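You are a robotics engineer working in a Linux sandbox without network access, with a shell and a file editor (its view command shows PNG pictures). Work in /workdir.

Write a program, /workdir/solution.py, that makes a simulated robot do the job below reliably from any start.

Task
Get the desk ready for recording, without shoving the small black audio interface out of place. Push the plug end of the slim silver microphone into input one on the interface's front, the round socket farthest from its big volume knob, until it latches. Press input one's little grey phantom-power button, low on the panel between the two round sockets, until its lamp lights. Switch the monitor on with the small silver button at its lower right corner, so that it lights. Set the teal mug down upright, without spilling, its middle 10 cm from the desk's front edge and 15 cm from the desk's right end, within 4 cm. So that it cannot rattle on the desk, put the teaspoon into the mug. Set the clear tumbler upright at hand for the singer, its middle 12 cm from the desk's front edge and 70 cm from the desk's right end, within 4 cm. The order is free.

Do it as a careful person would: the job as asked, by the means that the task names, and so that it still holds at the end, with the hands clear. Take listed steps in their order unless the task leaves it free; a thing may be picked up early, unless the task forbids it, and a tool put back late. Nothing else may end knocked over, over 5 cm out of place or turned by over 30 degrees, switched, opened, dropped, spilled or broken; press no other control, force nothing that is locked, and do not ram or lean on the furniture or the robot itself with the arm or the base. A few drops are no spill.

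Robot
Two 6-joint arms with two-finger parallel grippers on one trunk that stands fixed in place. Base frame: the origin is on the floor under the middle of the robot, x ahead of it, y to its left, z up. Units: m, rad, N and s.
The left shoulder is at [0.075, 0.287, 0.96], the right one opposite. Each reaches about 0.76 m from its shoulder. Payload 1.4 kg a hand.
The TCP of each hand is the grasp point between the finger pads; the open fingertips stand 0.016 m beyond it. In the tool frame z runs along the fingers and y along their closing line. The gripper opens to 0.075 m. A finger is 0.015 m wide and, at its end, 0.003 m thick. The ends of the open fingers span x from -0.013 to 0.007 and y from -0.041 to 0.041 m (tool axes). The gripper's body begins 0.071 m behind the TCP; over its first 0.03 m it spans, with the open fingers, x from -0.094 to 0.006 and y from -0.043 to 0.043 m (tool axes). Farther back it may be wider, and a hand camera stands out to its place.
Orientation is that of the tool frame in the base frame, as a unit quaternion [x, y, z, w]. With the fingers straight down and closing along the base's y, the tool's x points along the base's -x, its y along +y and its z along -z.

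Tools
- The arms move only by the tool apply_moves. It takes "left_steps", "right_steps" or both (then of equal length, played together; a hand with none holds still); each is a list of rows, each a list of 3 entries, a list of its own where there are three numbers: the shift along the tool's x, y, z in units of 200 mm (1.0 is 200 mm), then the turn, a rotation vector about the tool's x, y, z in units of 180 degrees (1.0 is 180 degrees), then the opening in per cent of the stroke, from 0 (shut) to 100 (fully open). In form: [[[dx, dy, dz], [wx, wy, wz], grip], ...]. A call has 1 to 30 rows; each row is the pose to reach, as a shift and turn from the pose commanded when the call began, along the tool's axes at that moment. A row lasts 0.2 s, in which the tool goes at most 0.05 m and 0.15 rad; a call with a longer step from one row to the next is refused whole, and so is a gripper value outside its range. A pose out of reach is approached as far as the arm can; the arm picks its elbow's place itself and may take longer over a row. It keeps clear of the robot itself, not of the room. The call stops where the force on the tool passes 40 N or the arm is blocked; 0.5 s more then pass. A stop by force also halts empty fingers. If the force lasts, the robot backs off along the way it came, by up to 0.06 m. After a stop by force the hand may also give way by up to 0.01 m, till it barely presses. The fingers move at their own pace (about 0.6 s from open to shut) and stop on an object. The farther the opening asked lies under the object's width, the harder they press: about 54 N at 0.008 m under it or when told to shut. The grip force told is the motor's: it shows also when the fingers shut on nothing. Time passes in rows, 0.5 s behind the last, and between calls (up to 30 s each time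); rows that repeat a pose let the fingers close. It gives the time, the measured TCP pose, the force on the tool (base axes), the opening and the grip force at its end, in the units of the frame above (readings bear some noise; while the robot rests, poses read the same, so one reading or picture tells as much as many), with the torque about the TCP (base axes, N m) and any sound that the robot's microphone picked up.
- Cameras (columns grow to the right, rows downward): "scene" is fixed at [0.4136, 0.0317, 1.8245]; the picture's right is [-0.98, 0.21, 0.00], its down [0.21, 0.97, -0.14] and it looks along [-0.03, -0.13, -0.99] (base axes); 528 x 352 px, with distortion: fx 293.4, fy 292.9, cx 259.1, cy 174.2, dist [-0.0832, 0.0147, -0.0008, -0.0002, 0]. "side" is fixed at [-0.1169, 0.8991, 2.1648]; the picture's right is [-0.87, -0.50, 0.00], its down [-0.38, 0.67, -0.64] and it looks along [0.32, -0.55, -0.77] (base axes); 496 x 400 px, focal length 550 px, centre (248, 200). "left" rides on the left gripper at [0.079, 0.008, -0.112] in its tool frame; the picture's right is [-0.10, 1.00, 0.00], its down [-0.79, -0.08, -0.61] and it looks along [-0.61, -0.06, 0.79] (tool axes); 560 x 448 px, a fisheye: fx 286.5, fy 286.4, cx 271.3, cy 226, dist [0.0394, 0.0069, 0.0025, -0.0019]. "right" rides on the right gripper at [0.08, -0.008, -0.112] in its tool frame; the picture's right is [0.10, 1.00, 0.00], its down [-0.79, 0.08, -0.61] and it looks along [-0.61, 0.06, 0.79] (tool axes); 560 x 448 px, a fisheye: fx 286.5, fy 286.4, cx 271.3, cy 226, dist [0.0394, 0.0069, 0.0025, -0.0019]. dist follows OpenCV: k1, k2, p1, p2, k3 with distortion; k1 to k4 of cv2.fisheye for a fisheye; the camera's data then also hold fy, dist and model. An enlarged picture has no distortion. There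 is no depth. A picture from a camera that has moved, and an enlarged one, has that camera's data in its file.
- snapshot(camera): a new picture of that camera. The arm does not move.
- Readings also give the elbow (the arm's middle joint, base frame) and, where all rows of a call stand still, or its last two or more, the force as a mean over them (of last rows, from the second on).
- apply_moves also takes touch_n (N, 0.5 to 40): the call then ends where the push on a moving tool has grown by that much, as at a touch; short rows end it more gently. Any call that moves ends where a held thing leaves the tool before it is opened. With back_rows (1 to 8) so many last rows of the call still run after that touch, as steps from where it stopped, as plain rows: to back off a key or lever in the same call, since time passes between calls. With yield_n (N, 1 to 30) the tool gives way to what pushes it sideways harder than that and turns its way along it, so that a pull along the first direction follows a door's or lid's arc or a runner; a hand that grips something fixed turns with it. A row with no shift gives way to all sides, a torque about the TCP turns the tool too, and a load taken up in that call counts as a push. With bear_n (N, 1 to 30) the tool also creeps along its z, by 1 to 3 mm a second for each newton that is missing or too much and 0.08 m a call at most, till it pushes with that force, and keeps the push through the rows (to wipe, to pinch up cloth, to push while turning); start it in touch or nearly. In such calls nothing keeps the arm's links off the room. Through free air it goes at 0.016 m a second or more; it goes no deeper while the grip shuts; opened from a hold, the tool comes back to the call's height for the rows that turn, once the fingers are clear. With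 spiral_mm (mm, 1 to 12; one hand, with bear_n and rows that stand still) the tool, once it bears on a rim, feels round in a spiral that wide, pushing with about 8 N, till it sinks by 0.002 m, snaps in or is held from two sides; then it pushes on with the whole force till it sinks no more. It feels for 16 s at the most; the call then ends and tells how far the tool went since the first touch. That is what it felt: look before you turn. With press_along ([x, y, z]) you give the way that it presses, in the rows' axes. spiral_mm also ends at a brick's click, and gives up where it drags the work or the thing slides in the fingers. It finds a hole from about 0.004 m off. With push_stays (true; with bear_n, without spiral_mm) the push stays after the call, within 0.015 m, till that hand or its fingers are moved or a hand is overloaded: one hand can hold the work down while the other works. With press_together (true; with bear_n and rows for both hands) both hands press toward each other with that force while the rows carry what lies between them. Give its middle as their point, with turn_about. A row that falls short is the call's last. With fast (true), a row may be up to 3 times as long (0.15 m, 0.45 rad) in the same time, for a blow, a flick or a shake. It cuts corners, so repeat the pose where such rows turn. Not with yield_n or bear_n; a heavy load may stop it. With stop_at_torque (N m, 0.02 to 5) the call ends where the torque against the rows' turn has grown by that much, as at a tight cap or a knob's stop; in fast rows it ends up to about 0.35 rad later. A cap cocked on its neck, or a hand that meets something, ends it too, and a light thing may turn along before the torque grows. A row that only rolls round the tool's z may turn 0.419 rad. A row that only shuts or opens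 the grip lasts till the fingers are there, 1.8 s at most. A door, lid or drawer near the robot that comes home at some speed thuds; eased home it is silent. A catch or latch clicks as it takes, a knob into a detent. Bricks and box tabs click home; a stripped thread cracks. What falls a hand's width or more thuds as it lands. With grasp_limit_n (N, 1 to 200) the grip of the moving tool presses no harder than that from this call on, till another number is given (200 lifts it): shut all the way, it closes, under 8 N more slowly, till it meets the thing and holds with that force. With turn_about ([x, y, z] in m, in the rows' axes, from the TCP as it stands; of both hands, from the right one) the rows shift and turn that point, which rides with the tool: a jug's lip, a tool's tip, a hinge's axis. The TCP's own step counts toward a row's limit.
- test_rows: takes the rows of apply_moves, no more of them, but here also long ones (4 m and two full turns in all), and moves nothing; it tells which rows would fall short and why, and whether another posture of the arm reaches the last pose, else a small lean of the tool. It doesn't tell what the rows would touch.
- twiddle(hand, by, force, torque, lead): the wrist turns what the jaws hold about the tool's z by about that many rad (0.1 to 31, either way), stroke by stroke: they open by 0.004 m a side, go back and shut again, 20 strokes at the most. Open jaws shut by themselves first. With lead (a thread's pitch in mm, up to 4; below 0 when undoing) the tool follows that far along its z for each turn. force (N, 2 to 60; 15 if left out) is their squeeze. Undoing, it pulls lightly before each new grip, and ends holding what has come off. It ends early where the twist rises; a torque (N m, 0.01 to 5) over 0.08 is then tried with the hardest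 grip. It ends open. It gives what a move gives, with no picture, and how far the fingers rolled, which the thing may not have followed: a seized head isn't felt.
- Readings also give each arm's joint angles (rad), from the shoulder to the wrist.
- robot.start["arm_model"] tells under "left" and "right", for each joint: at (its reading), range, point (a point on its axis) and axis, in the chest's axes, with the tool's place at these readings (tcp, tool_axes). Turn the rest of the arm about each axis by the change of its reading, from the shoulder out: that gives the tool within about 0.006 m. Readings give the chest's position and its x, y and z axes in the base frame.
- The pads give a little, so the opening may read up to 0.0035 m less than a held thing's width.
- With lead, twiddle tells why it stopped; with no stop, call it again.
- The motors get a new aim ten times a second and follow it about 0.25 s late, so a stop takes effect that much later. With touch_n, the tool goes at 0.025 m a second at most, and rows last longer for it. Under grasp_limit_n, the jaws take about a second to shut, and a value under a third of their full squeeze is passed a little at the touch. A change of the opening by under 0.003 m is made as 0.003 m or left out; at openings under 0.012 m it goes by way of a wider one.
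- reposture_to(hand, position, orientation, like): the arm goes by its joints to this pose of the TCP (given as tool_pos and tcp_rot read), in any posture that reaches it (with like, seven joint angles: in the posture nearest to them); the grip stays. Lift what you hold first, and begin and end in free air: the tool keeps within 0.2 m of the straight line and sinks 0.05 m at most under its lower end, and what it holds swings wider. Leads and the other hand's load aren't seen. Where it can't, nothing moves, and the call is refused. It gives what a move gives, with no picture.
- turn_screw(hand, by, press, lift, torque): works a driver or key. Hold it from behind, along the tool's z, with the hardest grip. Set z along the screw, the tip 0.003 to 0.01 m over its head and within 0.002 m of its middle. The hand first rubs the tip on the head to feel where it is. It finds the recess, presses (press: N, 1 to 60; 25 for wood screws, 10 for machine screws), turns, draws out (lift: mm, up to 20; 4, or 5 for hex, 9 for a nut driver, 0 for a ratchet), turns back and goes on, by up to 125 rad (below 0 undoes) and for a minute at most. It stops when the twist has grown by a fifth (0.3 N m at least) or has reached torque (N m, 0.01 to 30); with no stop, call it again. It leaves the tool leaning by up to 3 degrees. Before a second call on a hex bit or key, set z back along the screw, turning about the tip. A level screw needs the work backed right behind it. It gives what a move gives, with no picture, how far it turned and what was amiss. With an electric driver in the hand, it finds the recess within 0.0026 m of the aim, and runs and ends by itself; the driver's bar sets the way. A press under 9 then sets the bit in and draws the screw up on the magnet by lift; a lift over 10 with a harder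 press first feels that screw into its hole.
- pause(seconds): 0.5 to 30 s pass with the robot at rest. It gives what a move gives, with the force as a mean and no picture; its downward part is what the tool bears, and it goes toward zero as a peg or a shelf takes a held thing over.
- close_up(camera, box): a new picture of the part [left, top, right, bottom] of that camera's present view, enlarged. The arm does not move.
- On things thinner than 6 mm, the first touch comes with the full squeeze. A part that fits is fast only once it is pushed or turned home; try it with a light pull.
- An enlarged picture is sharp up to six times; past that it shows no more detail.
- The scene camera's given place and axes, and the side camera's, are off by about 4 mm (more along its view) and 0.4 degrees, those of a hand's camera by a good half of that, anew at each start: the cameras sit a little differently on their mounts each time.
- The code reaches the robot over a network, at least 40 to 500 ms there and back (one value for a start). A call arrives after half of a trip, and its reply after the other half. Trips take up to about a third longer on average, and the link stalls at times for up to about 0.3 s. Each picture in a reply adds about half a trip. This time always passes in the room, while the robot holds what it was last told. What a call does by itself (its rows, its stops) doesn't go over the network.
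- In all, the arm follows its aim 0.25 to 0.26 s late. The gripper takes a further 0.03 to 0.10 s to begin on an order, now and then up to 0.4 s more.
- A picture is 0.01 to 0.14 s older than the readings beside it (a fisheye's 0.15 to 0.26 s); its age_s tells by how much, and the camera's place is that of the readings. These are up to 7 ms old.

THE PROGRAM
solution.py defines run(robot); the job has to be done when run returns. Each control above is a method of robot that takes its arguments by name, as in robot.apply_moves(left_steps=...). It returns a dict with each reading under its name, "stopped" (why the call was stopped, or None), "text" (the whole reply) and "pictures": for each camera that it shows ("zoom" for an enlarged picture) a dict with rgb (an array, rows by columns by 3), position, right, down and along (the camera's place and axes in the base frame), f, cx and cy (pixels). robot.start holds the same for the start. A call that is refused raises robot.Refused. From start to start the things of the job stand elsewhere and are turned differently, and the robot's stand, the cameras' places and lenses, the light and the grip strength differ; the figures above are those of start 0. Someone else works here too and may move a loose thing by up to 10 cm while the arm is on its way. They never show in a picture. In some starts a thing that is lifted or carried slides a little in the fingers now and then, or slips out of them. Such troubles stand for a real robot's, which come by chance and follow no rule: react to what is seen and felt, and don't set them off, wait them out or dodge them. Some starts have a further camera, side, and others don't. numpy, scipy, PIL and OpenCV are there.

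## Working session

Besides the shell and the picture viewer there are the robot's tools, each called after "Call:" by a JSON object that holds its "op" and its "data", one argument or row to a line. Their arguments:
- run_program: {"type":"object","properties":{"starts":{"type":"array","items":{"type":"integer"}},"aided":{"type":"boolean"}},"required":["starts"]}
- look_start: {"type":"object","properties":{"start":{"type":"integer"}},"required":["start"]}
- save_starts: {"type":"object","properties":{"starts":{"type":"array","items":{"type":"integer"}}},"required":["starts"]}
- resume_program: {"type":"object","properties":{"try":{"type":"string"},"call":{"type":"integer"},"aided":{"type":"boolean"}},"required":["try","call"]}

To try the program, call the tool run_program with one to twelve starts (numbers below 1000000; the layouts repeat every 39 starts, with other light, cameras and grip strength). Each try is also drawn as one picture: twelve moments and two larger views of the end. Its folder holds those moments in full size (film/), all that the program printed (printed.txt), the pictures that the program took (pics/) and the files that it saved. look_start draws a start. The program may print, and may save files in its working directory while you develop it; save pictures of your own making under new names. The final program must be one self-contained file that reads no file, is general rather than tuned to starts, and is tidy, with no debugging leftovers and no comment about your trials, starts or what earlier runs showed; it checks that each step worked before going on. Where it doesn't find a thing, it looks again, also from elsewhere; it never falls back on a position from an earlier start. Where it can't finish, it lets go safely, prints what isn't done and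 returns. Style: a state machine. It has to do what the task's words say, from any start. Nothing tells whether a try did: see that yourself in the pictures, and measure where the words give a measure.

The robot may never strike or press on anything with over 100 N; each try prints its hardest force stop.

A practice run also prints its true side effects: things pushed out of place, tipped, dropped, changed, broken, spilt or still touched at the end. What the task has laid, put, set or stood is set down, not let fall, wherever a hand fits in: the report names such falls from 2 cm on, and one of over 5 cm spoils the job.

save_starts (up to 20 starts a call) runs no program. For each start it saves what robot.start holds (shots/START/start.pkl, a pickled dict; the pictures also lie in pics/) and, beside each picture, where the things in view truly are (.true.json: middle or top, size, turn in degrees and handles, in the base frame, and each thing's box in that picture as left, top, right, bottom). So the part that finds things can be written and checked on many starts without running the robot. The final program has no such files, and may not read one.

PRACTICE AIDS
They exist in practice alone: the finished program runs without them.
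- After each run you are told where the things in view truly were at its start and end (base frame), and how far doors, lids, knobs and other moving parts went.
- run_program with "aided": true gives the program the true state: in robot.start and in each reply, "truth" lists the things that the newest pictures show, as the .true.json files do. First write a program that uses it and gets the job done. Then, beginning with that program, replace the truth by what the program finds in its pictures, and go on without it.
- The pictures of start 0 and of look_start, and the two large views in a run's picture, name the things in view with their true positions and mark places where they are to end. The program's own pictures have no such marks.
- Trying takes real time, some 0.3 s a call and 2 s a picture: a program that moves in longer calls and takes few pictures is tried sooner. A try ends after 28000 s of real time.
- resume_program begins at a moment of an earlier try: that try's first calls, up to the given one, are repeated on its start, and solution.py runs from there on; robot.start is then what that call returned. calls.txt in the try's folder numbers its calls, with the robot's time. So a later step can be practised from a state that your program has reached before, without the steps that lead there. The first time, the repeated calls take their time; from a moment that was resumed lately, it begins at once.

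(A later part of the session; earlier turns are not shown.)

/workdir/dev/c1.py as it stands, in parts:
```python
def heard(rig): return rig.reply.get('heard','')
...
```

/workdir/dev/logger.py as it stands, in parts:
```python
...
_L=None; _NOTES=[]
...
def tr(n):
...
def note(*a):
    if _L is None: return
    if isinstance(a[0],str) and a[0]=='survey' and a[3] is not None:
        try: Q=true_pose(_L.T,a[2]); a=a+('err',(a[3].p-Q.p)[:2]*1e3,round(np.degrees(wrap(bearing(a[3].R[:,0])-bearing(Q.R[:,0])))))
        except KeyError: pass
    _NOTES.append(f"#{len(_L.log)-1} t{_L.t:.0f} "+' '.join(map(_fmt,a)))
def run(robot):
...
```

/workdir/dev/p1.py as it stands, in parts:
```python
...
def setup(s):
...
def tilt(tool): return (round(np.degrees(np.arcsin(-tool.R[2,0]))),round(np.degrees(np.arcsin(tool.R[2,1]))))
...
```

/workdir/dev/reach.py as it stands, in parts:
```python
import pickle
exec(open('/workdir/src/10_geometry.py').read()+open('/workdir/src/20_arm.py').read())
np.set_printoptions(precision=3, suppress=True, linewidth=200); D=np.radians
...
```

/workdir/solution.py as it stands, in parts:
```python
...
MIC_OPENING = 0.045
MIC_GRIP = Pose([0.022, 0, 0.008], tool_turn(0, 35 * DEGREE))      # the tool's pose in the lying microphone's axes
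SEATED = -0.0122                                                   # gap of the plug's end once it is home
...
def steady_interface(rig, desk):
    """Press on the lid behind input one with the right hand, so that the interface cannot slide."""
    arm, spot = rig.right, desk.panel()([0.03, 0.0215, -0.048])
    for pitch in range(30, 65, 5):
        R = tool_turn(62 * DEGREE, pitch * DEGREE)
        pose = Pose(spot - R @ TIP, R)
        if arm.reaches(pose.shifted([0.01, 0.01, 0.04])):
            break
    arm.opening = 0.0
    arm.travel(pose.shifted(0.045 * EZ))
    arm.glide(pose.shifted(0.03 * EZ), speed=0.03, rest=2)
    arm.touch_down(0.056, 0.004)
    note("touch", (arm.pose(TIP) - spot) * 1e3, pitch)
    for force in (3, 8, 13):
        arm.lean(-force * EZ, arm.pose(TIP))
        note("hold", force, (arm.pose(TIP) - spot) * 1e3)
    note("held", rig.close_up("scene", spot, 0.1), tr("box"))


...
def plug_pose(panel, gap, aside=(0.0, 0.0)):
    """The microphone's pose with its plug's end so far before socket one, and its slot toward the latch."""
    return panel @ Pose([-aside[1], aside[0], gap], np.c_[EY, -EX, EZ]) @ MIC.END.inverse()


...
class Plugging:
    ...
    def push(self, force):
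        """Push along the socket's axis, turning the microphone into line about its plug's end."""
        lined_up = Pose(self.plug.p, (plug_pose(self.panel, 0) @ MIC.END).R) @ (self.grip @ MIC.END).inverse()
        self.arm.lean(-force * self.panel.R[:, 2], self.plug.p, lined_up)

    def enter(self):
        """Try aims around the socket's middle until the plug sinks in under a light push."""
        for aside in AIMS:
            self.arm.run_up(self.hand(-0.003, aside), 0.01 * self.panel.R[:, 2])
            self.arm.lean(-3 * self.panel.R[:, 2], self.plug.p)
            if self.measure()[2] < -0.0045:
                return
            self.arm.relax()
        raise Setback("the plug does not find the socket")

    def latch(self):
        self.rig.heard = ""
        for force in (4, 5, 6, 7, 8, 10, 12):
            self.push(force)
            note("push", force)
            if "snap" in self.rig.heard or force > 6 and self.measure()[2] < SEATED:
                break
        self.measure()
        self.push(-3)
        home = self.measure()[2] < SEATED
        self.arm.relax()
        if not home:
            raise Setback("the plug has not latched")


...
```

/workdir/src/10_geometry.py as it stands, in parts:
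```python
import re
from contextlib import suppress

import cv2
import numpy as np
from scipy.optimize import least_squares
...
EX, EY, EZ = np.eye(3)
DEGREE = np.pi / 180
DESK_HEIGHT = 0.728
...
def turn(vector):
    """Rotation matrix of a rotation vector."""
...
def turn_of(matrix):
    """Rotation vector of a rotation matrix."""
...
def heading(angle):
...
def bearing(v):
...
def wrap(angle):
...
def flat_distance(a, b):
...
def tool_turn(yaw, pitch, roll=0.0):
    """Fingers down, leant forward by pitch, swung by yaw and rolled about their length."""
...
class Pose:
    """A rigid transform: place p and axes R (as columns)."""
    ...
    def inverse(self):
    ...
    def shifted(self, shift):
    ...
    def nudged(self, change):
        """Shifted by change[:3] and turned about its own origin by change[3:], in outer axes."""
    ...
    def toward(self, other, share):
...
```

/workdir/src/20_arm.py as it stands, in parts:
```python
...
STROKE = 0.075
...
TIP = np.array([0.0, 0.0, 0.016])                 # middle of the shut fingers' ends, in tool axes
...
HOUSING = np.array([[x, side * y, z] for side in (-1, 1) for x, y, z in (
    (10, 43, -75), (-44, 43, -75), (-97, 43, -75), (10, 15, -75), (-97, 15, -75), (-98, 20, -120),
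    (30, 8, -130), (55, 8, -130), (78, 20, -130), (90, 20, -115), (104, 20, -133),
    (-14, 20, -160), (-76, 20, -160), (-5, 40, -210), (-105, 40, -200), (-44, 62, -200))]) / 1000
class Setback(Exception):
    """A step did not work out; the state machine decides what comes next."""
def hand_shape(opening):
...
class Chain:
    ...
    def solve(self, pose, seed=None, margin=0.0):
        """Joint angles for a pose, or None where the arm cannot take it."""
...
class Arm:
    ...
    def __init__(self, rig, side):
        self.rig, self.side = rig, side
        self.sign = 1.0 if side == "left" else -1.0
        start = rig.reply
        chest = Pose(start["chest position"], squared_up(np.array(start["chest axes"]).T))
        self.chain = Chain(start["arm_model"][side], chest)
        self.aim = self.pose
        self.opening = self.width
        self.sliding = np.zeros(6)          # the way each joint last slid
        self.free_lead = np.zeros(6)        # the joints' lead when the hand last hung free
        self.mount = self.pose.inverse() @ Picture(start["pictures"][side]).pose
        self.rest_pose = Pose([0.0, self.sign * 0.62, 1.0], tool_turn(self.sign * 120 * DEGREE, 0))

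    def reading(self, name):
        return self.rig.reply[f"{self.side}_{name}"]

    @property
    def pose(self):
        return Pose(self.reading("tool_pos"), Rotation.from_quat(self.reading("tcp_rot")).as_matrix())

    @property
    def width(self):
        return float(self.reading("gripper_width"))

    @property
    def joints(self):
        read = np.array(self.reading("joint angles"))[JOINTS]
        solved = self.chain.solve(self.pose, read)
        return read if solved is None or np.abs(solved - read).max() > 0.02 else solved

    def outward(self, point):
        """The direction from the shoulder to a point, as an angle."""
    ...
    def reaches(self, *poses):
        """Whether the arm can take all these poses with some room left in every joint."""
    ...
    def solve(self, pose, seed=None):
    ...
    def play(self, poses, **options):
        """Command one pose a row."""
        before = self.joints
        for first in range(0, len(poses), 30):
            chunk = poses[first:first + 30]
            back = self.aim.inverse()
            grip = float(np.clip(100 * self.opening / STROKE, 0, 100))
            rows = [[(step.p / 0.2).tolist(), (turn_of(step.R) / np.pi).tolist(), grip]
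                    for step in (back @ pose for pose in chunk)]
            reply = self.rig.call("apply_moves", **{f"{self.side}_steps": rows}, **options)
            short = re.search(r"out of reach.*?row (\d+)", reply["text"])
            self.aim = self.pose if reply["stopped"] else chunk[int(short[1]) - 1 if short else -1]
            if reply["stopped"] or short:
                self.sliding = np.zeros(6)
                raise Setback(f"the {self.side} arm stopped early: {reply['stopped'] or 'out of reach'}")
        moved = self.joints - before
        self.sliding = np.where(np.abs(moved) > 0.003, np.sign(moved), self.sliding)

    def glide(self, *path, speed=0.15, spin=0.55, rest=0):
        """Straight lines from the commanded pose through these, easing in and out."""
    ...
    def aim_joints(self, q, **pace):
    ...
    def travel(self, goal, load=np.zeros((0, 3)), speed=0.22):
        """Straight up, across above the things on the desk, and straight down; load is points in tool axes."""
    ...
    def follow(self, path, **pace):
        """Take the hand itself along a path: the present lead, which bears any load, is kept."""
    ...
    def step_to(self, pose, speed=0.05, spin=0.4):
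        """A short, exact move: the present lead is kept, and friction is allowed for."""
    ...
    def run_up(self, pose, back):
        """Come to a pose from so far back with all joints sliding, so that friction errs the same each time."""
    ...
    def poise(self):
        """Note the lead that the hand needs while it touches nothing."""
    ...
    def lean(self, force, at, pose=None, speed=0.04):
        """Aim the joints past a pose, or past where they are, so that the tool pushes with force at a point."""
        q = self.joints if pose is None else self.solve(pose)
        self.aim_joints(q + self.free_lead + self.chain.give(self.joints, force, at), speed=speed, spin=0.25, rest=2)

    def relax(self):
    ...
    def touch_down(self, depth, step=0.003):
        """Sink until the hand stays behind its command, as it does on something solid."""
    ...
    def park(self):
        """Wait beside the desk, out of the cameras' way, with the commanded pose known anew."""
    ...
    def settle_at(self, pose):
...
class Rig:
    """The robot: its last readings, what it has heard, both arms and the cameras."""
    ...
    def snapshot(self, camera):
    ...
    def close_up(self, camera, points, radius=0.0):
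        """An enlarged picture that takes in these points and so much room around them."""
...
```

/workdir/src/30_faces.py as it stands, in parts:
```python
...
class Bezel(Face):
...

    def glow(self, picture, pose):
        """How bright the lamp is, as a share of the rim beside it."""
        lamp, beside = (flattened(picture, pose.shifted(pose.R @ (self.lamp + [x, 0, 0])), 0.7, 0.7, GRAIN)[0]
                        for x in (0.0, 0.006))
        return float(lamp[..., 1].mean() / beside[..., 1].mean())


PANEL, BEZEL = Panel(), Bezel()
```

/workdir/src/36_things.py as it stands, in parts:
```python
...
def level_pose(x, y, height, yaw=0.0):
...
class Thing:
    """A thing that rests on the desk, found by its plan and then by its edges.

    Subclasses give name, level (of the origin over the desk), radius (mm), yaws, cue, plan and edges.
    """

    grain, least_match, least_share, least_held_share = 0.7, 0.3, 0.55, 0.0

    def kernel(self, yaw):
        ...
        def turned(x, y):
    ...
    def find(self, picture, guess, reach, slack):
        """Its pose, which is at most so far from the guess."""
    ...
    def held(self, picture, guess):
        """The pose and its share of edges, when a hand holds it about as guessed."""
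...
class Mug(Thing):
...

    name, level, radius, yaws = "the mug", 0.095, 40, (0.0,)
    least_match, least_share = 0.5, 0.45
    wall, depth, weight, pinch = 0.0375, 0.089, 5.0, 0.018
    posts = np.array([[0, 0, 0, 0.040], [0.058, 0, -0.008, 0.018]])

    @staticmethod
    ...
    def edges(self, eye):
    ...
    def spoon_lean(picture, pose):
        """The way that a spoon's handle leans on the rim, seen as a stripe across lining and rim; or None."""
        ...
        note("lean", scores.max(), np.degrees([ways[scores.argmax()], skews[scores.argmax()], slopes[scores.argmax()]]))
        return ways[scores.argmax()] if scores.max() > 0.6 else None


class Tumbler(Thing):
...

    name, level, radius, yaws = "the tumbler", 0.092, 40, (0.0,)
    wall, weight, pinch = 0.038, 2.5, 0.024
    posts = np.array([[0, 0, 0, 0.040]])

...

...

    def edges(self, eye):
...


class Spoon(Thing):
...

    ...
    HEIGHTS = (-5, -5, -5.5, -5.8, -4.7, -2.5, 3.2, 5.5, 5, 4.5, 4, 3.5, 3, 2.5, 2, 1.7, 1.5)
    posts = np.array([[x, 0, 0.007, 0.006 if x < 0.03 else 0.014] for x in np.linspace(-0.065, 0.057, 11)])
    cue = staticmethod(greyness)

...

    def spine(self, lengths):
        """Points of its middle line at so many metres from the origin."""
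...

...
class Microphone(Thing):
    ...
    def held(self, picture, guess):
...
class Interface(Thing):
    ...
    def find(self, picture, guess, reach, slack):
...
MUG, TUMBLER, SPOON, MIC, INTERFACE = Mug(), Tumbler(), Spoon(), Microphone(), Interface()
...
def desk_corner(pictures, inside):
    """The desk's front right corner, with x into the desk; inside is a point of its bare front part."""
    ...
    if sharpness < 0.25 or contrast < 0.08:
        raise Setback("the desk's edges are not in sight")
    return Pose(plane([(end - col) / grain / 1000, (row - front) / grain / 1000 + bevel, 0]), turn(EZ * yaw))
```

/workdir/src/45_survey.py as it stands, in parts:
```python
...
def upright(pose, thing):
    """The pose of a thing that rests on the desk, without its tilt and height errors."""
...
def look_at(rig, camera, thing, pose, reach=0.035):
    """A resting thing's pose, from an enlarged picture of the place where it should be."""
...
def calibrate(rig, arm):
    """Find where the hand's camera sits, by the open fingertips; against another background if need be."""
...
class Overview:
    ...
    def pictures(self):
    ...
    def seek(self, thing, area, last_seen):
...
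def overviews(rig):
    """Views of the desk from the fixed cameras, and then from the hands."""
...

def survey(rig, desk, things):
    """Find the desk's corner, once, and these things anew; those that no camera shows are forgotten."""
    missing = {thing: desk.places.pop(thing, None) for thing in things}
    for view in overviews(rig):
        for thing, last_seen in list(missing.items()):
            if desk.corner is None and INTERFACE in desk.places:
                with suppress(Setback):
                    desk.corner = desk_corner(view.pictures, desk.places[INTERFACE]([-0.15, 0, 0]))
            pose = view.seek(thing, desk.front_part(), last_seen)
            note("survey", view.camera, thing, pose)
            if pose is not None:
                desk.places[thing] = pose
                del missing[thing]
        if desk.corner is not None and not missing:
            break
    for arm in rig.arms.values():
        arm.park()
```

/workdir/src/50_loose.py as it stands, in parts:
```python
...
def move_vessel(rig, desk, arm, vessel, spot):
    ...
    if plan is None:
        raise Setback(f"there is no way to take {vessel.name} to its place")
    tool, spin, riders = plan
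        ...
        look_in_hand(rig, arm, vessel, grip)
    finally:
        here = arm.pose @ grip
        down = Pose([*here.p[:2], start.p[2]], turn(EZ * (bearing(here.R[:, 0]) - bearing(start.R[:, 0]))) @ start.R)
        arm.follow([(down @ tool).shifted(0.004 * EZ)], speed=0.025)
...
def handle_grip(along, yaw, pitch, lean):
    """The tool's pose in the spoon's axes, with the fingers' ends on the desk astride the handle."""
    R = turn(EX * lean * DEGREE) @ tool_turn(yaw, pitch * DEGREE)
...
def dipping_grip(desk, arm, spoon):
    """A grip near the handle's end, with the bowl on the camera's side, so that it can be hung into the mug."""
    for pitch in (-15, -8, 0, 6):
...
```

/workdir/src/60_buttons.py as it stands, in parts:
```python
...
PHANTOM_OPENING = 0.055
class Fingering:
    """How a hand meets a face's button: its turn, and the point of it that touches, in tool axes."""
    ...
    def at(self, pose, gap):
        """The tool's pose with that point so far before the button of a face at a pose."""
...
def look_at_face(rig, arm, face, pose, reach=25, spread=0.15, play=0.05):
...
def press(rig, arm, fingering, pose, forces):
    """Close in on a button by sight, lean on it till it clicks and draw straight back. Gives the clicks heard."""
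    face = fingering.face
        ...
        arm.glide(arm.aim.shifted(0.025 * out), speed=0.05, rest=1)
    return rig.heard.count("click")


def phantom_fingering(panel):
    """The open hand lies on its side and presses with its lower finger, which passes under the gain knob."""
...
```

```bash
cd /workdir && git init -q 2>/dev/null; rm -f src/50_loose.py && cat > src/40_desk.py <<'E'


# ---------------------------------------------------------------- the desk

GOALS = {MUG: (0.10, 0.15), TUMBLER: (0.12, 0.70)}        # from the front edge and the right end
NEAR_ENOUGH = 0.02
WITHIN_REACH = level_pose(0.44, 0.0, 0.0), (0.26, 0.52)   # an area: its middle and half sizes


class Desk:
    """Where the desk's corner and the things on it were last seen."""

    def __init__(self, corner=None, places=()):
        self.corner, self.places = corner, dict(places)

    def imagined(self, thing, pose):
        """The desk as it would be with a thing at another pose."""
        return Desk(self.corner, {**self.places, thing: pose})

    def place(self, thing):
        if thing not in self.places:
            raise Setback(f"{thing.name} is not in sight")
        return self.places[thing]

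    def front_part(self):
        """The area where loose things can be."""
        if self.corner is None:
            return WITHIN_REACH
        return self.corner @ Pose([0.19, 0.48, 0], np.eye(3)), (0.20, 0.48)

    def panel(self):
        return self.place(INTERFACE) @ INTERFACE.SOCKET

    def goal(self, vessel):
        return self.corner([*GOALS[vessel], vessel.level])

    def at_goal(self, vessel):
        return vessel in self.places and flat_distance(self.places[vessel](vessel.middle), self.goal(vessel)) < NEAR_ENOUGH

    def spoon_in_mug(self):
        return SPOON in self.places and self.places[SPOON].p[2] > DESK_HEIGHT + 0.04

    def margin(self, points):
        """How far the outermost of these points lies inside the desk's edges."""
        return float(self.corner.inverse()(np.atleast_2d(points))[:, :2].min())

    def clearance(self, points, without=(), radii=0.0):
        """The least distance from these points to the things on the desk."""
        least = 1.0
        for thing, pose in self.places.items():
            if thing not in without:
                offsets = np.atleast_2d(points)[:, None] - pose(thing.posts[:, :3])
                beside = np.hypot(offsets[..., 0], offsets[..., 1]) - thing.posts[:, 3] - np.reshape(radii, (-1, 1))
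                over = offsets[..., 2]
                outside = np.hypot(np.maximum(beside, 0), np.maximum(over, 0))
                least = min(least, np.min(outside + np.minimum(np.maximum(beside, over), 0)))
        return float(least)

    def room(self, thing, pose, without=()):
        """The least distance from a thing at a pose to the others."""
        feet = pose(thing.posts[:, :3] * [1, 1, 0] - thing.level * EZ)
        return self.clearance(feet, (thing, *without), thing.posts[:, 3])

    def hand_room(self, pose, opening, without=()):
        """The least distance from a hand to the things, and from its housing to the desk."""
        return min(self.clearance(pose(hand_shape(opening)), without), pose(HOUSING)[:, 2].min() - DESK_HEIGHT - 0.005)
E
python3 - <<'E'
p='/workdir/src/45_survey.py'; s=open(p).read()
s=s[:s.index("def survey(")]+'''def survey(rig, desk, things):
    """Find these things anew, and once the desk's corner; what no camera shows is forgotten."""
    missing = {thing: desk.places.pop(thing, None) for thing in things}
    for view in overviews(rig):
        for thing, last_seen in list(missing.items()):
            pose = view.seek(thing, desk.front_part(), last_seen)
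            note("survey", view.camera, thing, pose)
            if pose is not None:
                desk.places[thing] = pose
                del missing[thing]
            if thing is INTERFACE and desk.corner is None and pose is not None:
                try:
                    desk.corner = desk_corner(view.pictures, pose([-0.15, 0, 0]))
                    note("corner", view.camera, desk.corner)
                except Setback:
                    missing[INTERFACE] = pose
        if not missing:
            break
    for arm in rig.arms.values():
        arm.park()
'''
open(p,'w').write(s)
p='/workdir/src/20_arm.py'; s=open(p).read()
s=s.replace('''            self.aim = self.pose if reply["stopped"] else chunk[int(short[1]) - 1 if short else -1]
            if reply["stopped"] or short:
''','''            self.aim = chunk[int(short[1]) - 1 if short else -1]
            if reply["stopped"]:
                for arm in self.rig.arms.values():
                    arm.aim, arm.pressing = arm.pose, False
            if reply["stopped"] or short:
''')
s=s.replace('''        self.free_lead = np.zeros(6)        # the joints' lead when the hand last hung free
''','''        self.free_lead = np.zeros(6)        # the joints' lead when the hand last hung free
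        self.pressing = False
''')
s=s.replace('''        q = self.joints if pose is None else self.solve(pose)
        self.aim_joints(''','''        q = self.joints if pose is None else self.solve(pose)
        self.pressing = bool(np.any(force))
        self.aim_joints(''')
s=s.replace('''    @property
    def joints(self):''','''    @property
    def holds(self):
        """Whether the fingers were told to shut and have something between them."""
        return self.opening == 0 and self.width > 0.0025

    @property
    def joints(self):''')
open(p,'w').write(s)
p='/workdir/src/36_things.py'; s=open(p).read()
s=s.replace("grain, least_match, least_share, least_held_share = 0.7, 0.3, 0.55, 0.0","grain, least_match, least_share, least_held_share = 0.7, 0.3, 0.55, 0.4")
s=s.replace("    least_match, least_share = 0.5, 0.45\n","    least_match, middle = 0.5, (0.008, 0, 0)\n")
s=s.replace("    wall, weight, pinch = 0.038, 2.5, 0.024\n","    wall, weight, pinch, middle = 0.038, 2.5, 0.024, (0, 0, 0)\n")
s=s.replace("return ways[scores.argmax()] if scores.max() > 0.6 else None","return ways[scores.argmax()] if scores.max() > 0.66 else None")
s=s.replace("    posts = np.array([[x, 0, 0.007, 0.006 if","    least_held_share = 0.2\n    posts = np.array([[x, 0, 0.007, 0.006 if")
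open(p,'w').write(s)
E
cat > src/50_carrying.py <<'E'


# ---------------------------------------------------------------- carrying

PINCH_OPENING = 0.026


def look_in_hand(rig, arm, thing, grip):
    """Where a held thing sits in the tool's axes; grip is where it sat before."""
    if not arm.holds:
        raise Setback(f"{thing.name} is not in the hand")
    guess = arm.pose @ grip
    picture = rig.close_up(arm.side, guess(thing.posts[:, :3]), 0.012 + thing.posts[:, 3].max())
    pose, share = thing.held(picture, guess)
    note("held", thing, share, guess.inverse()(pose.p) * 1e3, np.degrees(turn_of(guess.R.T @ pose.R)).round(0), arm.width)
    if share < thing.least_held_share:
        raise Setback(f"{thing.name} has slipped in the hand")
    return arm.pose.inverse() @ pose


def low_way(desk, arm, thing, grip, start, end, without=()):
    """The lowest straight way for the hand that takes a held thing from one pose to another, or None."""
    count = int(max(start.gap(end)[0] / 0.02, start.gap(end)[1] / 0.1)) + 2
    for height in (0.015, 0.035, 0.06, 0.09, 0.12):
        poses = [start.toward(end, share).shifted(height * EZ) for share in np.linspace(0, 1, count)]
        hands = [pose @ grip.inverse() for pose in poses]
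        if all(desk.room(thing, pose, without) > 0.008 and desk.hand_room(hand, 0.02, (thing, *without)) > 0.008
               for pose, hand in zip(poses, hands)) and arm.reaches(*hands):
            return hands
    return None


def lay_down(arm, pose, opening):
    """Lower the hand onto a pose until it feels the desk, let go and rise."""
    arm.step_to(pose.shifted(0.012 * EZ))
    arm.touch_down(0.036)
    arm.relax()
    arm.grip(opening)
    arm.glide(arm.aim.shifted(0.04 * EZ), speed=0.05)


# ---------------------------------------------------------------- the mug and the tumbler, pinched by their walls

def off_handle(vessel, tool):
    """Whether a grip, given in the vessel's axes, keeps clear of its handle."""
    return vessel is not MUG or abs(bearing(tool(TIP))) > 50 * DEGREE


def rim_grips(desk, arm, vessel):
    """Tool poses in the vessel's axes that pinch its wall, the handiest first."""
    pose = desk.place(vessel)
    natural, options = arm.outward(pose.p) - bearing(pose.R[:, 0]), []
    for swing in np.arange(-75, 76, 15):
        for pitch in (22, 10, 34, 0, 45):
            for side in (-1, 1):
                R = tool_turn(natural + swing * DEGREE, pitch * DEGREE)
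                tool = Pose(side * vessel.wall * R[:, 1] - vessel.pinch * EZ - R @ TIP, R)
                room = desk.hand_room(pose @ tool, PINCH_OPENING, (vessel,))
                if room > 0.005 and all(off_handle(vessel, Pose(0 * EZ, turn(EZ * a)) @ tool) for a in (-0.3, 0.3)):
                    options.append((abs(swing) + 1.5 * abs(pitch - 22) + 3000 * max(0.025 - room, 0), tool))
    return [tool for _, tool in sorted(options, key=lambda option: option[0])]


def plan_move(rig, desk, vessel, spot):
    """An arm and a grip that take a vessel's middle to a spot, and the pose that it ends in; or None."""
    start = desk.place(vessel)
    riders = (SPOON,) if vessel is MUG and desk.spoon_in_mug() else ()
    for arm in sorted(rig.arms.values(), key=lambda arm: flat_distance(arm.chain.base, spot)):
        for tool in rim_grips(desk, arm, vessel):
            if not arm.reaches(*((start @ tool).shifted(rise * EZ) for rise in (0, 0.04, 0.09))):
                continue
            for spin in (0.0, -0.4, 0.4, -0.8, 0.8):
                R = turn(EZ * spin) @ start.R
                end = Pose(spot - R @ vessel.middle, R)
                if (desk.room(vessel, end, riders) > 0.005 and arm.reaches(end @ tool, (end @ tool).shifted(0.05 * EZ))
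                        and desk.hand_room(end @ tool, PINCH_OPENING, (vessel, *riders)) > 0.008):
                    way = low_way(desk, arm, vessel, tool.inverse(), start, end, riders)
                    if way:
                        return arm, tool, end, way
    return None


def pinch_vessel(rig, arm, vessel, known, tool):
    """Close the fingers on its wall. Gives how far from its known place the hand has found it."""
    arm.opening = STROKE
    arm.travel((known @ tool).shifted(0.09 * EZ))
    seen = look_at(rig, arm.side, vessel, known)
    if not off_handle(vessel, seen.inverse() @ Pose(seen.p, known.R) @ tool):
        raise Setback(f"{vessel.name} has been turned")
    arm.opening = PINCH_OPENING
    arm.step_to(Pose(seen.p, known.R) @ tool.shifted(0.045 * EZ), speed=0.08)
    seen = Pose(look_at(rig, arm.side, vessel, seen, 0.012).p, known.R)
    arm.step_to(seen @ tool.shifted((vessel.pinch + 0.008) * EZ))
    arm.step_to(seen @ tool, speed=0.03)
    note("pinch", (seen @ tool).inverse()(arm.pose.p) * 1e3, (seen.p - known.p) * 1e3)
    if arm.pose.p[2] > (seen @ tool).p[2] + 0.008:
        raise Setback(f"the fingers do not get astride the wall of {vessel.name}")
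    arm.poise()
    arm.grip(0.0, grasp_limit_n=45)
    return seen.p - known.p


def stand_vessel(arm, vessel, grip, start):
    """Set it down under the hand, as upright and as low as it stood at the start, and let go."""
    here = arm.pose @ grip
    down = Pose([*here.p[:2], start.p[2]], turn(EZ * (bearing(here.R[:, 0]) - bearing(start.R[:, 0]))) @ start.R)
    hand = down @ grip.inverse()
    arm.follow([hand.shifted(0.004 * EZ)], speed=0.025)
    arm.lean(np.zeros(3), down.p, hand.shifted(-0.003 * EZ), speed=0.02)
    note("down", (arm.pose.p - hand.p) * 1e3)
    arm.grip(PINCH_OPENING)
    arm.glide(arm.aim.shifted((vessel.pinch + 0.025) * EZ), speed=0.05)


def move_vessel(rig, desk, vessel, plan):
    arm, tool, end, way = plan
    known = desk.places[vessel]
    offset = pinch_vessel(rig, arm, vessel, known, tool)
    grip = tool.inverse()
    start = arm.pose @ grip
    try:
        grip = look_in_hand(rig, arm, vessel, grip)
        start = arm.pose @ grip
        # The offset is partly the hand's own error, which it will have at the other end too.
        shifts = np.linspace(offset, np.r_[np.clip(offset[:2], -0.008, 0.008), offset[2]], len(way))
        way = [hand.shifted(shift) for hand, shift in zip(way, shifts)]
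        arm.lean(vessel.weight * EZ, start.p - 0.05 * EZ, speed=0.03)
        for _ in range(2):
            arm.step_to(way[0], speed=0.03)
        arm.follow(way, speed=0.07, spin=0.25, rest=1)
        desk.places[vessel] = end
        if vessel is MUG and desk.spoon_in_mug():
            desk.places[SPOON] = end @ known.inverse() @ desk.places[SPOON]
        grip = look_in_hand(rig, arm, vessel, grip)
    finally:
        arm.pressing = False
        if arm.holds:
            stand_vessel(arm, vessel, grip, start)


def plan_making_room(rig, desk, possible):
    """A vessel, and a plan to move it, after which possible(desk) would be true; or None."""
    steps = sorted(product((0.0, 0.05, 0.1), (0.0, -0.05, 0.05, -0.1, 0.1)), key=lambda step: np.hypot(*step))
    for (ahead, aside), vessel in product(steps, GOALS):
        if vessel in desk.places:
            spot = desk.goal(vessel) + desk.corner.R @ [ahead, aside, 0]
            plan = desk.margin(spot) > 0.06 and plan_move(rig, desk, vessel, spot)
            if plan and possible(desk.imagined(vessel, plan[2])):
                return vessel, plan
    return None
E
cat > src/55_spoon.py <<'E'


# ---------------------------------------------------------------- the teaspoon, pinched across its handle

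SPOON_SLOPE = 66 * DEGREE


def handle_grip(along, yaw, pitch, lean):
    """The tool's pose in the spoon's axes, with the fingers' ends on the desk astride the handle."""
    R = turn(EX * lean * DEGREE) @ tool_turn(yaw, pitch * DEGREE)
    tool = Pose(SPOON.spine(along) - R @ TIP, R)
    return tool.shifted(R[:, 2] * -(tool(hand_shape(PINCH_OPENING))[:, 2].min() + SPOON.level) / R[2, 2])


def can_pinch(desk, arm, spoon, tool):
    pose = spoon @ tool
    ends = pose([[x, y, TIP[2]] for x in (-0.005, 0.005) for y in (-0.016, 0.016)])
    return (desk.margin(ends) > 0.012 and desk.hand_room(pose, PINCH_OPENING, (SPOON,)) > 0.012
            and arm.reaches(pose, pose.shifted(0.035 * EZ), pose.shifted(0.07 * EZ)))


def dipping_grip(desk, arm, spoon):
    """A grip near the handle's end, with the bowl on the camera's side, so that it can be hung into the mug."""
    for pitch, along in product((-15, -8, 0, 6), (-0.038, -0.031)):
        tool = handle_grip(along, np.pi, pitch, 0)
        if can_pinch(desk, arm, spoon, tool):
            return tool
    return None


def dipped(mug, away):
    """The spoon's pose with its bowl on the mug's bottom and its handle sloping up and away."""
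    R = turn(EZ * (away + np.pi)) @ turn(EY * SPOON_SLOPE)
    return Pose(mug.p - 0.015 * heading(away) - MUG.depth * EZ - R @ SPOON.spine(0.07), R)


def plan_dipping(rig, desk):
    """An arm, its grip, the way the handle is to point and a pose from which the mug can be seen; or None."""
    arm, mug = rig.right, desk.place(MUG)
    tool = dipping_grip(desk, arm, desk.place(SPOON))
    for swing in np.radians([0, 15, -15, 30, -30, 45, -45, 60, -60]) if tool else ():
        away = arm.outward(mug.p) + swing
        hand = dipped(mug, away) @ tool
        column = [hand.shifted(rise * EZ - spare * heading(away)) for rise in (0, 0.05, 0.11) for spare in (0, 0.008)]
        if arm.reaches(*column) and desk.hand_room(hand, PINCH_OPENING, (MUG, SPOON)) > 0.01:
            for side in (0.06, -0.06):
                lookout = Pose(mug.p + 0.09 * EZ + side * hand.R[:, 1], tool_turn(away, 12 * DEGREE))
                if arm.reaches(lookout):
                    return arm, tool, away, lookout
    return None


def plan_turning(rig, desk):
    """An arm, a grip at the spoon's middle and a pose from which the spoon can be dipped; or None."""
    spoon = desk.place(SPOON)
    tilts = sorted(product((0, -12, 12, 24, 36), (0, -9, 9, -18, 18)), key=lambda tilt: abs(tilt[0]) + 2.5 * abs(tilt[1]))
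    tools = [handle_grip(along, yaw, *tilt) for tilt, along, yaw in product(tilts, (-0.012, 0.004, -0.028), (0.0, np.pi))]
    grips = [(arm, tool) for arm in (rig.right, rig.left) for tool in tools if can_pinch(desk, arm, spoon, tool)]

    def awkwardness(spot):
        return (flat_distance(spot.p, spoon.p) + 0.03 * spoon.gap(spot)[1]
                + 0.1 * max(abs(wrap(bearing(-spot.R[:, 0]) - rig.right.outward(spot.p))) - 1.0, 0))

    def suitable(spot):
        """Still good for dipping when the spoon ends a little off it."""
        return (desk.margin(spot(SPOON.posts[:, :3])) > 0.025 and desk.room(SPOON, spot) > 0.035
                and all(dipping_grip(desk, rig.right, spot.nudged(np.r_[-0.008, 0, 0, 0, 0, a])) for a in (-0.15, 0.15)))

    spots = [desk.corner @ Pose([x, y, SPOON.level], turn(EZ * yaw)) for x in (0.06, 0.09, 0.12, 0.15)
             for y in np.arange(0.10, 0.56, 0.05) for yaw in np.radians(np.arange(0, 360, 20))]
    spots = list(islice(filter(suitable, sorted(spots, key=awkwardness)), 30 if grips else 0))
    for (arm, tool), spot in product(grips, spots):
        if can_pinch(desk, arm, spot, tool):
            return arm, tool, spot
    return None


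def pick_spoon(rig, desk, arm, tool):
    """Pinch the spoon and lift it a little. Gives the hand's pose at the pinch."""
    known = desk.places[SPOON]
    arm.opening = STROKE
    arm.travel((known @ tool).shifted(0.07 * EZ))
    seen = look_at(rig, arm.side, SPOON, known)
    if abs(wrap(bearing(seen.R[:, 0]) - bearing(known.R[:, 0]))) > 0.25:
        raise Setback("the teaspoon has been turned")
    arm.step_to((upright(seen, SPOON) @ tool).shifted((seen.p[2] - known.p[2] + 0.035) * EZ), speed=0.08)
    seen = look_at(rig, arm.side, SPOON, seen, 0.012)
    level, pinched = upright(seen, SPOON), SPOON.spine(tool(TIP)[0])
    hand = level.shifted(seen(pinched) - level(pinched)) @ tool
    arm.opening = PINCH_OPENING
    arm.step_to(hand.shifted(0.016 * EZ))
    arm.step_to(hand.shifted(0.008 * EZ))
    arm.touch_down(0.024)
    note("touch", (arm.pose.p - hand.p) @ level.R * 1e3, (seen.p - known.p) * 1e3)
    arm.lean(-0.5 * EZ, arm.pose(TIP))
    arm.grip(0.0, grasp_limit_n=45)
    hand, arm.pressing = arm.pose, False
    arm.glide(arm.aim.shifted(0.022 * EZ), speed=0.04, rest=1)
    return hand


def turn_spoon(rig, desk, plan):
    arm, tool, spot = plan
    hand = pick_spoon(rig, desk, arm, tool)
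    try:
        grip = look_in_hand(rig, arm, SPOON, tool.inverse())
        way = low_way(desk, arm, SPOON, tool.inverse(), desk.places[SPOON], spot)
        if way:
            arm.follow(way, speed=0.1, rest=1)
        else:
            arm.travel((spot @ tool).shifted(0.03 * EZ), grip(SPOON.posts[:, :3]), speed=0.12)
        hand, desk.places[SPOON] = spot @ tool, spot
    finally:
        if arm.holds:
            lay_down(arm, hand, 0.018)


def dip_spoon(rig, desk, plan):
    arm, tool, away, lookout = plan
    pinch, grip = pick_spoon(rig, desk, arm, tool), tool.inverse()
    try:
        grip = look_in_hand(rig, arm, SPOON, grip)
        arm.travel(lookout, grip(SPOON.posts[:, :3]), speed=0.15)
        mug = look_at(rig, arm.side, MUG, desk.places[MUG])
        arm.travel((dipped(mug, away) @ grip.inverse()).shifted(0.11 * EZ), grip(SPOON.posts[:, :3]), speed=0.12)
        grip = look_in_hand(rig, arm, SPOON, grip)
        hand = dipped(mug, away) @ grip.inverse()
        for rise, speed in ((0.095, 0.05), (0.06, 0.05), (0.02, 0.05), (0.0, 0.02)):
            arm.step_to(hand.shifted(rise * EZ), speed)
        note("dip", (arm.pose.p - hand.p) * 1e3, (mug.p - desk.places[MUG].p) * 1e3, rig.snapshot(arm.side), tr("spoon"))
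    except Setback:
        if arm.holds:
            arm.travel(pinch.shifted(0.04 * EZ), grip(SPOON.posts[:, :3]), speed=0.12)
            lay_down(arm, pinch, 0.018)
        raise
    arm.grip(0.022)
    arm.glide(arm.aim.shifted(0.04 * EZ - 0.02 * arm.aim.R[:, 2]), speed=0.05)


def look_into_mug(rig, desk):
    """Whether the spoon stands in the mug; its place is noted or forgotten."""
    arm, mug = rig.right, desk.place(MUG)
    desk.places.pop(SPOON, None)
    arm.opening = STROKE
    for swing in (0.0, 0.8, -0.8):
        lookout = Pose(mug.p + 0.10 * EZ, tool_turn(arm.outward(mug.p) + swing, 15 * DEGREE))
        if arm.reaches(lookout):
            arm.travel(lookout)
            picture = rig.close_up(arm.side, mug.p, 0.085)
            away = MUG.spoon_lean(picture, MUG.find(picture, mug, 0.035, 1))
            note("in mug", away, tr("spoon"))
            if away is not None:
                desk.places[SPOON] = dipped(mug, away)
                return True
    return False
E
python3 - <<'E'
p='/workdir/src/10_geometry.py'; s=open(p).read()
s=s.replace("import re\nfrom contextlib import suppress\n","import re\nfrom collections import Counter\nfrom contextlib import suppress\nfrom itertools import islice, product\n",1)
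open(p,'w').write(s)
p='/workdir/src/60_buttons.py'; s=open(p).read()
s=s[:s.index("def phantom_fingering")]+'''def phantom_fingering(desk, arm):
    """The open hand lies on its side and presses with its lower finger, which passes under the gain knob."""
    panel = desk.panel()
    for swing in (-14, -20, -26, -8):
        R = tool_turn(bearing(-panel.R[:, 2]) + swing * DEGREE, 65 * DEGREE, -90 * DEGREE)
        fingering = Fingering(PANEL, R, [0.0015, PHANTOM_OPENING / 2 + 0.0015, TIP[2]])
        poses = [fingering.at(panel, gap) for gap in (0.0, 0.045)]
        if arm.reaches(*poses) and all(
                desk.clearance(pose(hand_shape(PHANTOM_OPENING)), (INTERFACE,)) > 0.008 for pose in poses):
            return fingering
    return None


def press_phantom(rig, desk):
    """Press input one's phantom-power button. The clicks that it gives are left in rig.heard."""
    arm, panel = rig.left, desk.panel()
    fingering = phantom_fingering(desk, arm)
    if fingering is None:
        raise Setback("the hand cannot get at the phantom-power button")
    arm.opening = PHANTOM_OPENING
    arm.travel(fingering.at(panel, 0.045).shifted(0.02 * EZ))
    panel = look_at_face(rig, arm, PANEL, panel, 35, 0.2, 0.15)[0]
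    press(rig, arm, fingering, panel, (0, 0.7, 1.4, 2, 2.6, 3.2, 4))
    note("pic", look_at_face(rig, arm, PANEL, panel, 10, 0.07)[1], tr("box"))


def find_bezel(rig, desk, arm):
    """Look along the back of the desk for the monitor's lower right corner."""
    for along, height in ((0.6, 0.15), (0.6, 0.25), (0.8, 0.15), (0.4, 0.15)):
        wall = desk.corner @ Pose([0.45, along, height], np.c_[-EY, EZ, -EX])
        lookout = desk.corner @ Pose([0.24, along, height + 0.04], tool_turn(0, 55 * DEGREE))
        if arm.reaches(lookout):
            arm.travel(lookout)
            with suppress(Setback):
                picture = rig.close_up(arm.side, wall([[-0.15, -0.08, 0], [0.15, 0.08, 0]]))
                return BEZEL.find(picture, wall, 130, 0.3, 0.15)
    raise Setback(f"{BEZEL.name} is not in sight")


def monitor_fingering(arm, bezel):
    for pitch in range(65, 95, 3):
        fingering = Fingering(BEZEL, tool_turn(bearing(-bezel.R[:, 2]), pitch * DEGREE), TIP - [0.003, 0, 0])
        if arm.reaches(fingering.at(bezel, -0.006), fingering.at(bezel, 0.06)):
            return fingering
    raise Setback(f"{BEZEL.name} is out of reach")


def switch_monitor_on(rig, desk):
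    """Press the monitor's button unless its lamp is lit. Gives whether the lamp is lit then."""
    arm = rig.left
    arm.opening = STROKE
    bezel = find_bezel(rig, desk, arm)
    note("bezel", (bezel.p - desk.corner.p) * 1e3, np.degrees(turn_of(bezel.R @ np.c_[-EY, EZ, -EX].T)))
    fingering = monitor_fingering(arm, bezel)
    arm.opening = 0.0
    arm.follow([fingering.at(bezel, 0.06)], speed=0.12, rest=2)
    bezel, picture = look_at_face(rig, arm, BEZEL, bezel, play=0.1)
    note("bezel", (bezel.p - desk.corner.p) * 1e3, np.degrees(turn_of(bezel.R @ np.c_[-EY, EZ, -EX].T)))
    if not BEZEL.lit(picture, bezel):
        press(rig, arm, fingering, bezel, (0, 1, 2, 3, 4))
        bezel, picture = look_at_face(rig, arm, BEZEL, bezel)
    arm.glide(arm.aim.shifted(0.08 * bezel.R[:, 2]))
    return BEZEL.lit(picture, bezel)
'''
s=s.replace('''draw straight back. Gives the clicks heard."""''','''draw straight back."""''').replace('''    return rig.heard.count("click")\n''','')
s=s.replace('''    finally:
        arm.aim_joints(arm.solve(arm.pose.shifted(0.008 * out)) + arm.free_lead, speed=0.05)
''','''    finally:
        arm.lean(np.zeros(3), arm.pose.p, arm.pose.shifted(0.008 * out), speed=0.05)
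''')
open(p,'w').write(s)
p='/workdir/src/30_faces.py'; s=open(p).read()
s=s.replace('''    def glow(self, picture, pose):
        """How bright the lamp is, as a share of the rim beside it."""''','''    def lit(self, picture, pose):
        """Whether the lamp is nearly as bright as the pale rim beside it."""''').replace('''        return float(lamp[..., 1].mean() / beside[..., 1].mean())''','''        note("lamp", lamp.mean((0, 1)), beside.mean((0, 1)))
        return bool(lamp[..., 1].mean() > 0.7 * beside[..., 1].mean())''')
open(p,'w').write(s)
E
cat > src/65_plugging.py <<'E'


# ---------------------------------------------------------------- the microphone and the interface

MIC_OPENING = 0.045
PLUG_GRIP = Pose([0.022, 0, 0.008], tool_turn(0, 35 * DEGREE))     # the tool's pose in the lying microphone's axes
SEATED = -0.0122                                                   # gap of the plug's end once it is home
AIMS = np.array([(-0.8, -0.2), (-1.6, -0.2), (-0.8, -1), (-2.4, -0.2), (-0.8, 0.6), (0.3, -0.2)]) / 1000     # up, left


def steady_interface(rig, desk):
    """Press on the lid behind input one with the right hand, so that the interface cannot slide."""
    arm, spot = rig.right, desk.panel()([0.03, 0.0215, -0.048])
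    poses = (Pose(spot - R @ TIP, R) for R in (tool_turn(62 * DEGREE, pitch * DEGREE) for pitch in range(30, 65, 5)))
    pose = next((pose for pose in poses if arm.reaches(pose.shifted([0.01, 0.01, 0.04]))), None)
    if pose is None:
        raise Setback("the interface is out of reach")
    arm.opening = 0.0
    arm.travel(pose.shifted(0.045 * EZ))
    arm.glide(pose.shifted(0.03 * EZ), speed=0.03, rest=2)
    arm.touch_down(0.056, 0.004)
    note("touch", (arm.pose(TIP) - spot) * 1e3)
    for force in (3, 8, 13):
        arm.lean(-force * EZ, arm.pose(TIP))
    note("hold", (arm.pose(TIP) - spot) * 1e3)
    if arm.pose(TIP)[2] < spot[2] - 0.022:
        raise Setback("the fingers are not on the interface's lid")


def can_grip_microphone(desk, arm, mic, tool):
    hand = mic @ tool
    return (desk.hand_room(hand, MIC_OPENING, (MIC,)) > 0.008
            and arm.reaches(*(hand.shifted(rise * EZ) for rise in (0, 0.03, 0.065))))


def ready_to_plug(desk, arm, mic):
    """Whether the arm can take the microphone from this pose straight to the socket."""
    before = plug_pose(desk.panel(), 0.03)
    way = [mic.shifted(0.015 * EZ).toward(Pose(before.p, turn(EZ * bearing(before.R[:, 0]))), share)
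           for share in np.linspace(0, 1, 10)]
    return (abs(wrap(bearing(mic.R[:, 0]) - bearing(before.R[:, 0]))) < 0.8
            and can_grip_microphone(desk, arm, mic, PLUG_GRIP) and arm.reaches(*(pose @ PLUG_GRIP for pose in way))
            and all(desk.room(MIC, pose) > 0.006 and desk.hand_room(pose @ PLUG_GRIP, 0.02, (MIC,)) > 0.006 for pose in way))


def plan_shifting(rig, desk):
    """An arm, a grip and a way that lay the microphone where it is ready to be plugged in; or None."""
    mic = desk.place(MIC)
    spots = [desk.corner @ Pose([x, y, MIC.level], np.eye(3))
             for x in np.arange(0.085, 0.15, 0.01) for y in np.arange(0.56, 0.72, 0.02)]
    spots = [spot for spot in sorted(spots, key=lambda spot: flat_distance(spot.p, mic.p))
             if desk.room(MIC, spot) > 0.015 and ready_to_plug(desk, rig.left, spot.shifted(-0.01 * EX))]
    for arm, pitch, along, yaw in product((rig.left, rig.right), (10, 0, 20, 32), (0.02, 0.035, 0.0), (0.0, np.pi)):
        tool = Pose([along, 0, 0.008], tool_turn(yaw, pitch * DEGREE))
        if can_grip_microphone(desk, arm, mic.shifted(-0.006 * EX), tool):
            for spot in spots:
                way = can_grip_microphone(desk, arm, spot, tool) and low_way(desk, arm, MIC, tool.inverse(), mic, spot)
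                if way:
                    return arm, tool, spot, way
    return None


def pick_microphone(rig, desk, arm, tool):
    """Grip it and lift it a little. Gives the hand's pose at the grip, and the microphone's in the tool's axes."""
    seen = known = desk.places[MIC]
    arm.opening = MIC_OPENING
    arm.travel((known @ tool).shifted(0.065 * EZ))
    for reach, rise in ((0.035, 0.025), (0.012, 0.0)):
        seen = look_at(rig, arm.side, MIC, seen, reach)
        note("mic", (seen.p - known.p) * 1e3, np.degrees(turn_of(seen.R)))
        if abs(wrap(bearing(seen.R[:, 0]) - bearing(known.R[:, 0]))) > 0.25:
            raise Setback("the microphone has been turned")
        arm.step_to((Pose(seen.p, turn(EZ * bearing(seen.R[:, 0]))) @ tool).shifted(rise * EZ))
    hand = arm.pose
    arm.grip(0.0, grasp_limit_n=200)
    arm.glide(arm.aim.shifted(0.022 * EZ), speed=0.05, rest=1)
    return hand, hand.inverse() @ seen


def shift_microphone(rig, desk, plan):
    arm, tool, spot, way = plan
    hand, grip = pick_microphone(rig, desk, arm, tool)
    try:
        look_in_hand(rig, arm, MIC, grip)
        arm.follow(way, speed=0.08, rest=1)
        hand, desk.places[MIC] = spot @ tool, spot
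    finally:
        if arm.holds:
            lay_down(arm, hand, MIC_OPENING)


def plug_pose(panel, gap, aside=(0.0, 0.0)):
    """The microphone's pose with its plug's end so far before socket one, and its slot toward the latch."""
    return panel @ Pose([-aside[1], aside[0], gap], np.c_[EY, -EX, EZ]) @ MIC.END.inverse()


class Plugging:
    """Guides the held microphone into socket one; both are seen in the same pictures."""

    def __init__(self, rig, arm, panel, grip):
        self.rig, self.arm, self.panel, self.grip = rig, arm, panel, grip

    @property
    def plug(self):
        return self.arm.pose @ self.grip @ MIC.END

    @property
    def out(self):
        return self.panel.R[:, 2]

    def hand(self, gap, aside=(0.0, 0.0)):
        return plug_pose(self.panel, gap, aside) @ self.grip.inverse()

    def measure(self, reach=15, spread=0.07, play=0.03):
        """Look anew. Gives the gap between the plug's end and the panel."""
        points = np.vstack([self.panel([[0.095, 0, 0], [-0.02, 0.02, 0]]), self.plug([0, 0, 0.11])])
        picture = self.rig.close_up(self.arm.side, points, reach / 1200)
        self.panel = PANEL.find(picture, self.panel, reach, spread, play)
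        pose, share = MIC.held(picture, self.arm.pose @ self.grip)
        if share < MIC.least_held_share:
            raise Setback("the microphone has slipped in the hand")
        self.grip = self.arm.pose.inverse() @ pose
        note("plug", self.panel.inverse()(self.plug.p) * 1e3, np.degrees(turn_of(plug_pose(self.panel, 0).R.T @ pose.R)).round(0), share, tr("box"))
        return self.panel.inverse()(self.plug.p)[2]

    def approach(self):
        self.arm.follow([self.hand(0.032).shifted(0.004 * EZ)], speed=0.08, rest=2)
        self.measure(30, 0.15, 0.15)
        for gap in (0.018, 0.008):
            self.arm.step_to(self.hand(gap))
            self.measure()
        self.arm.poise()

    def enter(self):
        """Try aims around the socket's middle until the plug sinks in under a light push."""
        for aside in AIMS:
            self.arm.run_up(self.hand(-0.003, aside), 0.01 * self.out)
            self.arm.lean(-3 * self.out, self.plug.p)
            if self.measure() < -0.0045:
                return
            self.arm.relax()
        raise Setback("the plug does not find the socket")

    def push(self, force):
        """Push along the socket's axis, turning the microphone into line about its plug's end."""
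        lined_up = Pose(self.plug.p, (plug_pose(self.panel, 0) @ MIC.END).R) @ (self.grip @ MIC.END).inverse()
        self.arm.lean(-force * self.out, self.plug.p, lined_up)

    def latch(self):
        """Push harder and harder till it snaps home, then try it with a light pull."""
        self.rig.heard = ""
        for force in (4, 5, 6, 7, 8, 10, 12):
            self.push(force)
            note("push", force)
            if "snap" in self.rig.heard or force > 5 and self.measure() < SEATED:
                break
        self.push(-3)
        home = self.measure() < SEATED
        self.arm.relax()
        if not home:
            raise Setback("the plug has not latched")

    def back_out(self):
        if self.arm.pressing:
            self.arm.relax()
        gap = self.panel.inverse()(self.plug.p)[2]
        self.arm.glide(self.arm.aim.shifted(max(0.03 - gap, 0) * self.out), speed=0.03, rest=1)


def plug_microphone(rig, desk):
    arm = rig.left
    hand, grip = pick_microphone(rig, desk, arm, PLUG_GRIP)
    plugging = Plugging(rig, arm, desk.panel(), grip)
    try:
        plugging.grip = look_in_hand(rig, arm, MIC, grip)
        plugging.approach()
        plugging.enter()
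        plugging.latch()
    except Setback:
        if arm.holds:
            plugging.back_out()
            arm.follow([hand.shifted(0.02 * EZ)], speed=0.08, rest=1)
            lay_down(arm, hand, MIC_OPENING)
        raise
    desk.places[MIC] = plug_pose(desk.panel(), SEATED)
    arm.grip(0.04)
    arm.glide(arm.aim.shifted(0.035 * EZ + 0.005 * plugging.out), speed=0.05, rest=1)
    note("pic", rig.close_up(arm.side, plugging.panel([0.03, 0, 0.02]), 0.07), tr("mic"), tr("box"))
E
cat > src/80_job.py <<'E'


# ---------------------------------------------------------------- the job

MOST_TRIES = 5                                    # at any one part of the job


class Job:
    """The state machine. Each state is a method that gives the next state; a Setback leads to recover."""

    def __init__(self, robot):
        self.rig, self.desk = Rig(robot), Desk()
        self.tries = Counter()
        self.phantom_on = self.plugged = self.monitor_on = False

    def run(self):
        state = self.prepare
        while state is not None:
            note("==", state.__name__)
            try:
                state = state()
            except Setback as setback:
                print(f"{state.__name__}: {setback}")
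                note("SETBACK", setback)
                self.tries[self.recover] += 1
                state = self.recover if self.tries[self.recover] <= 5 * MOST_TRIES else self.finish

    def parts(self):
        """The parts of the job that are not done: the state that does each, and what is wanting."""
        known = self.desk.corner is not None
        return [(state, wanting) for state, done, wanting in (
            (self.put_spoon_in_mug, self.desk.spoon_in_mug(), "the teaspoon is not in the mug"),
            (self.set_mug, known and self.desk.at_goal(MUG), "the mug is not in its place"),
            (self.switch_phantom_on, self.phantom_on, "phantom power is not switched on"),
            (self.plug_in, self.plugged, "the microphone is not plugged in"),
            (self.set_tumbler, known and self.desk.at_goal(TUMBLER), "the tumbler is not in its place"),
            (self.switch_monitor_on, self.monitor_on, "the monitor is not switched on")) if not done]

    def prepare(self):
        for arm in self.rig.arms.values():
            arm.settle_at(arm.pose)
        for arm in self.rig.arms.values():
            arm.park()
            calibrate(self.rig, arm)
        return self.look

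    def clear_away(self):
        """Take both hands off the desk, the left one first."""
        for arm in (self.rig.left, self.rig.right):
            if arm.pressing:
                arm.relax()
                arm.glide(arm.aim.shifted(0.04 * EZ), speed=0.06)
            arm.park()

    def recover(self):
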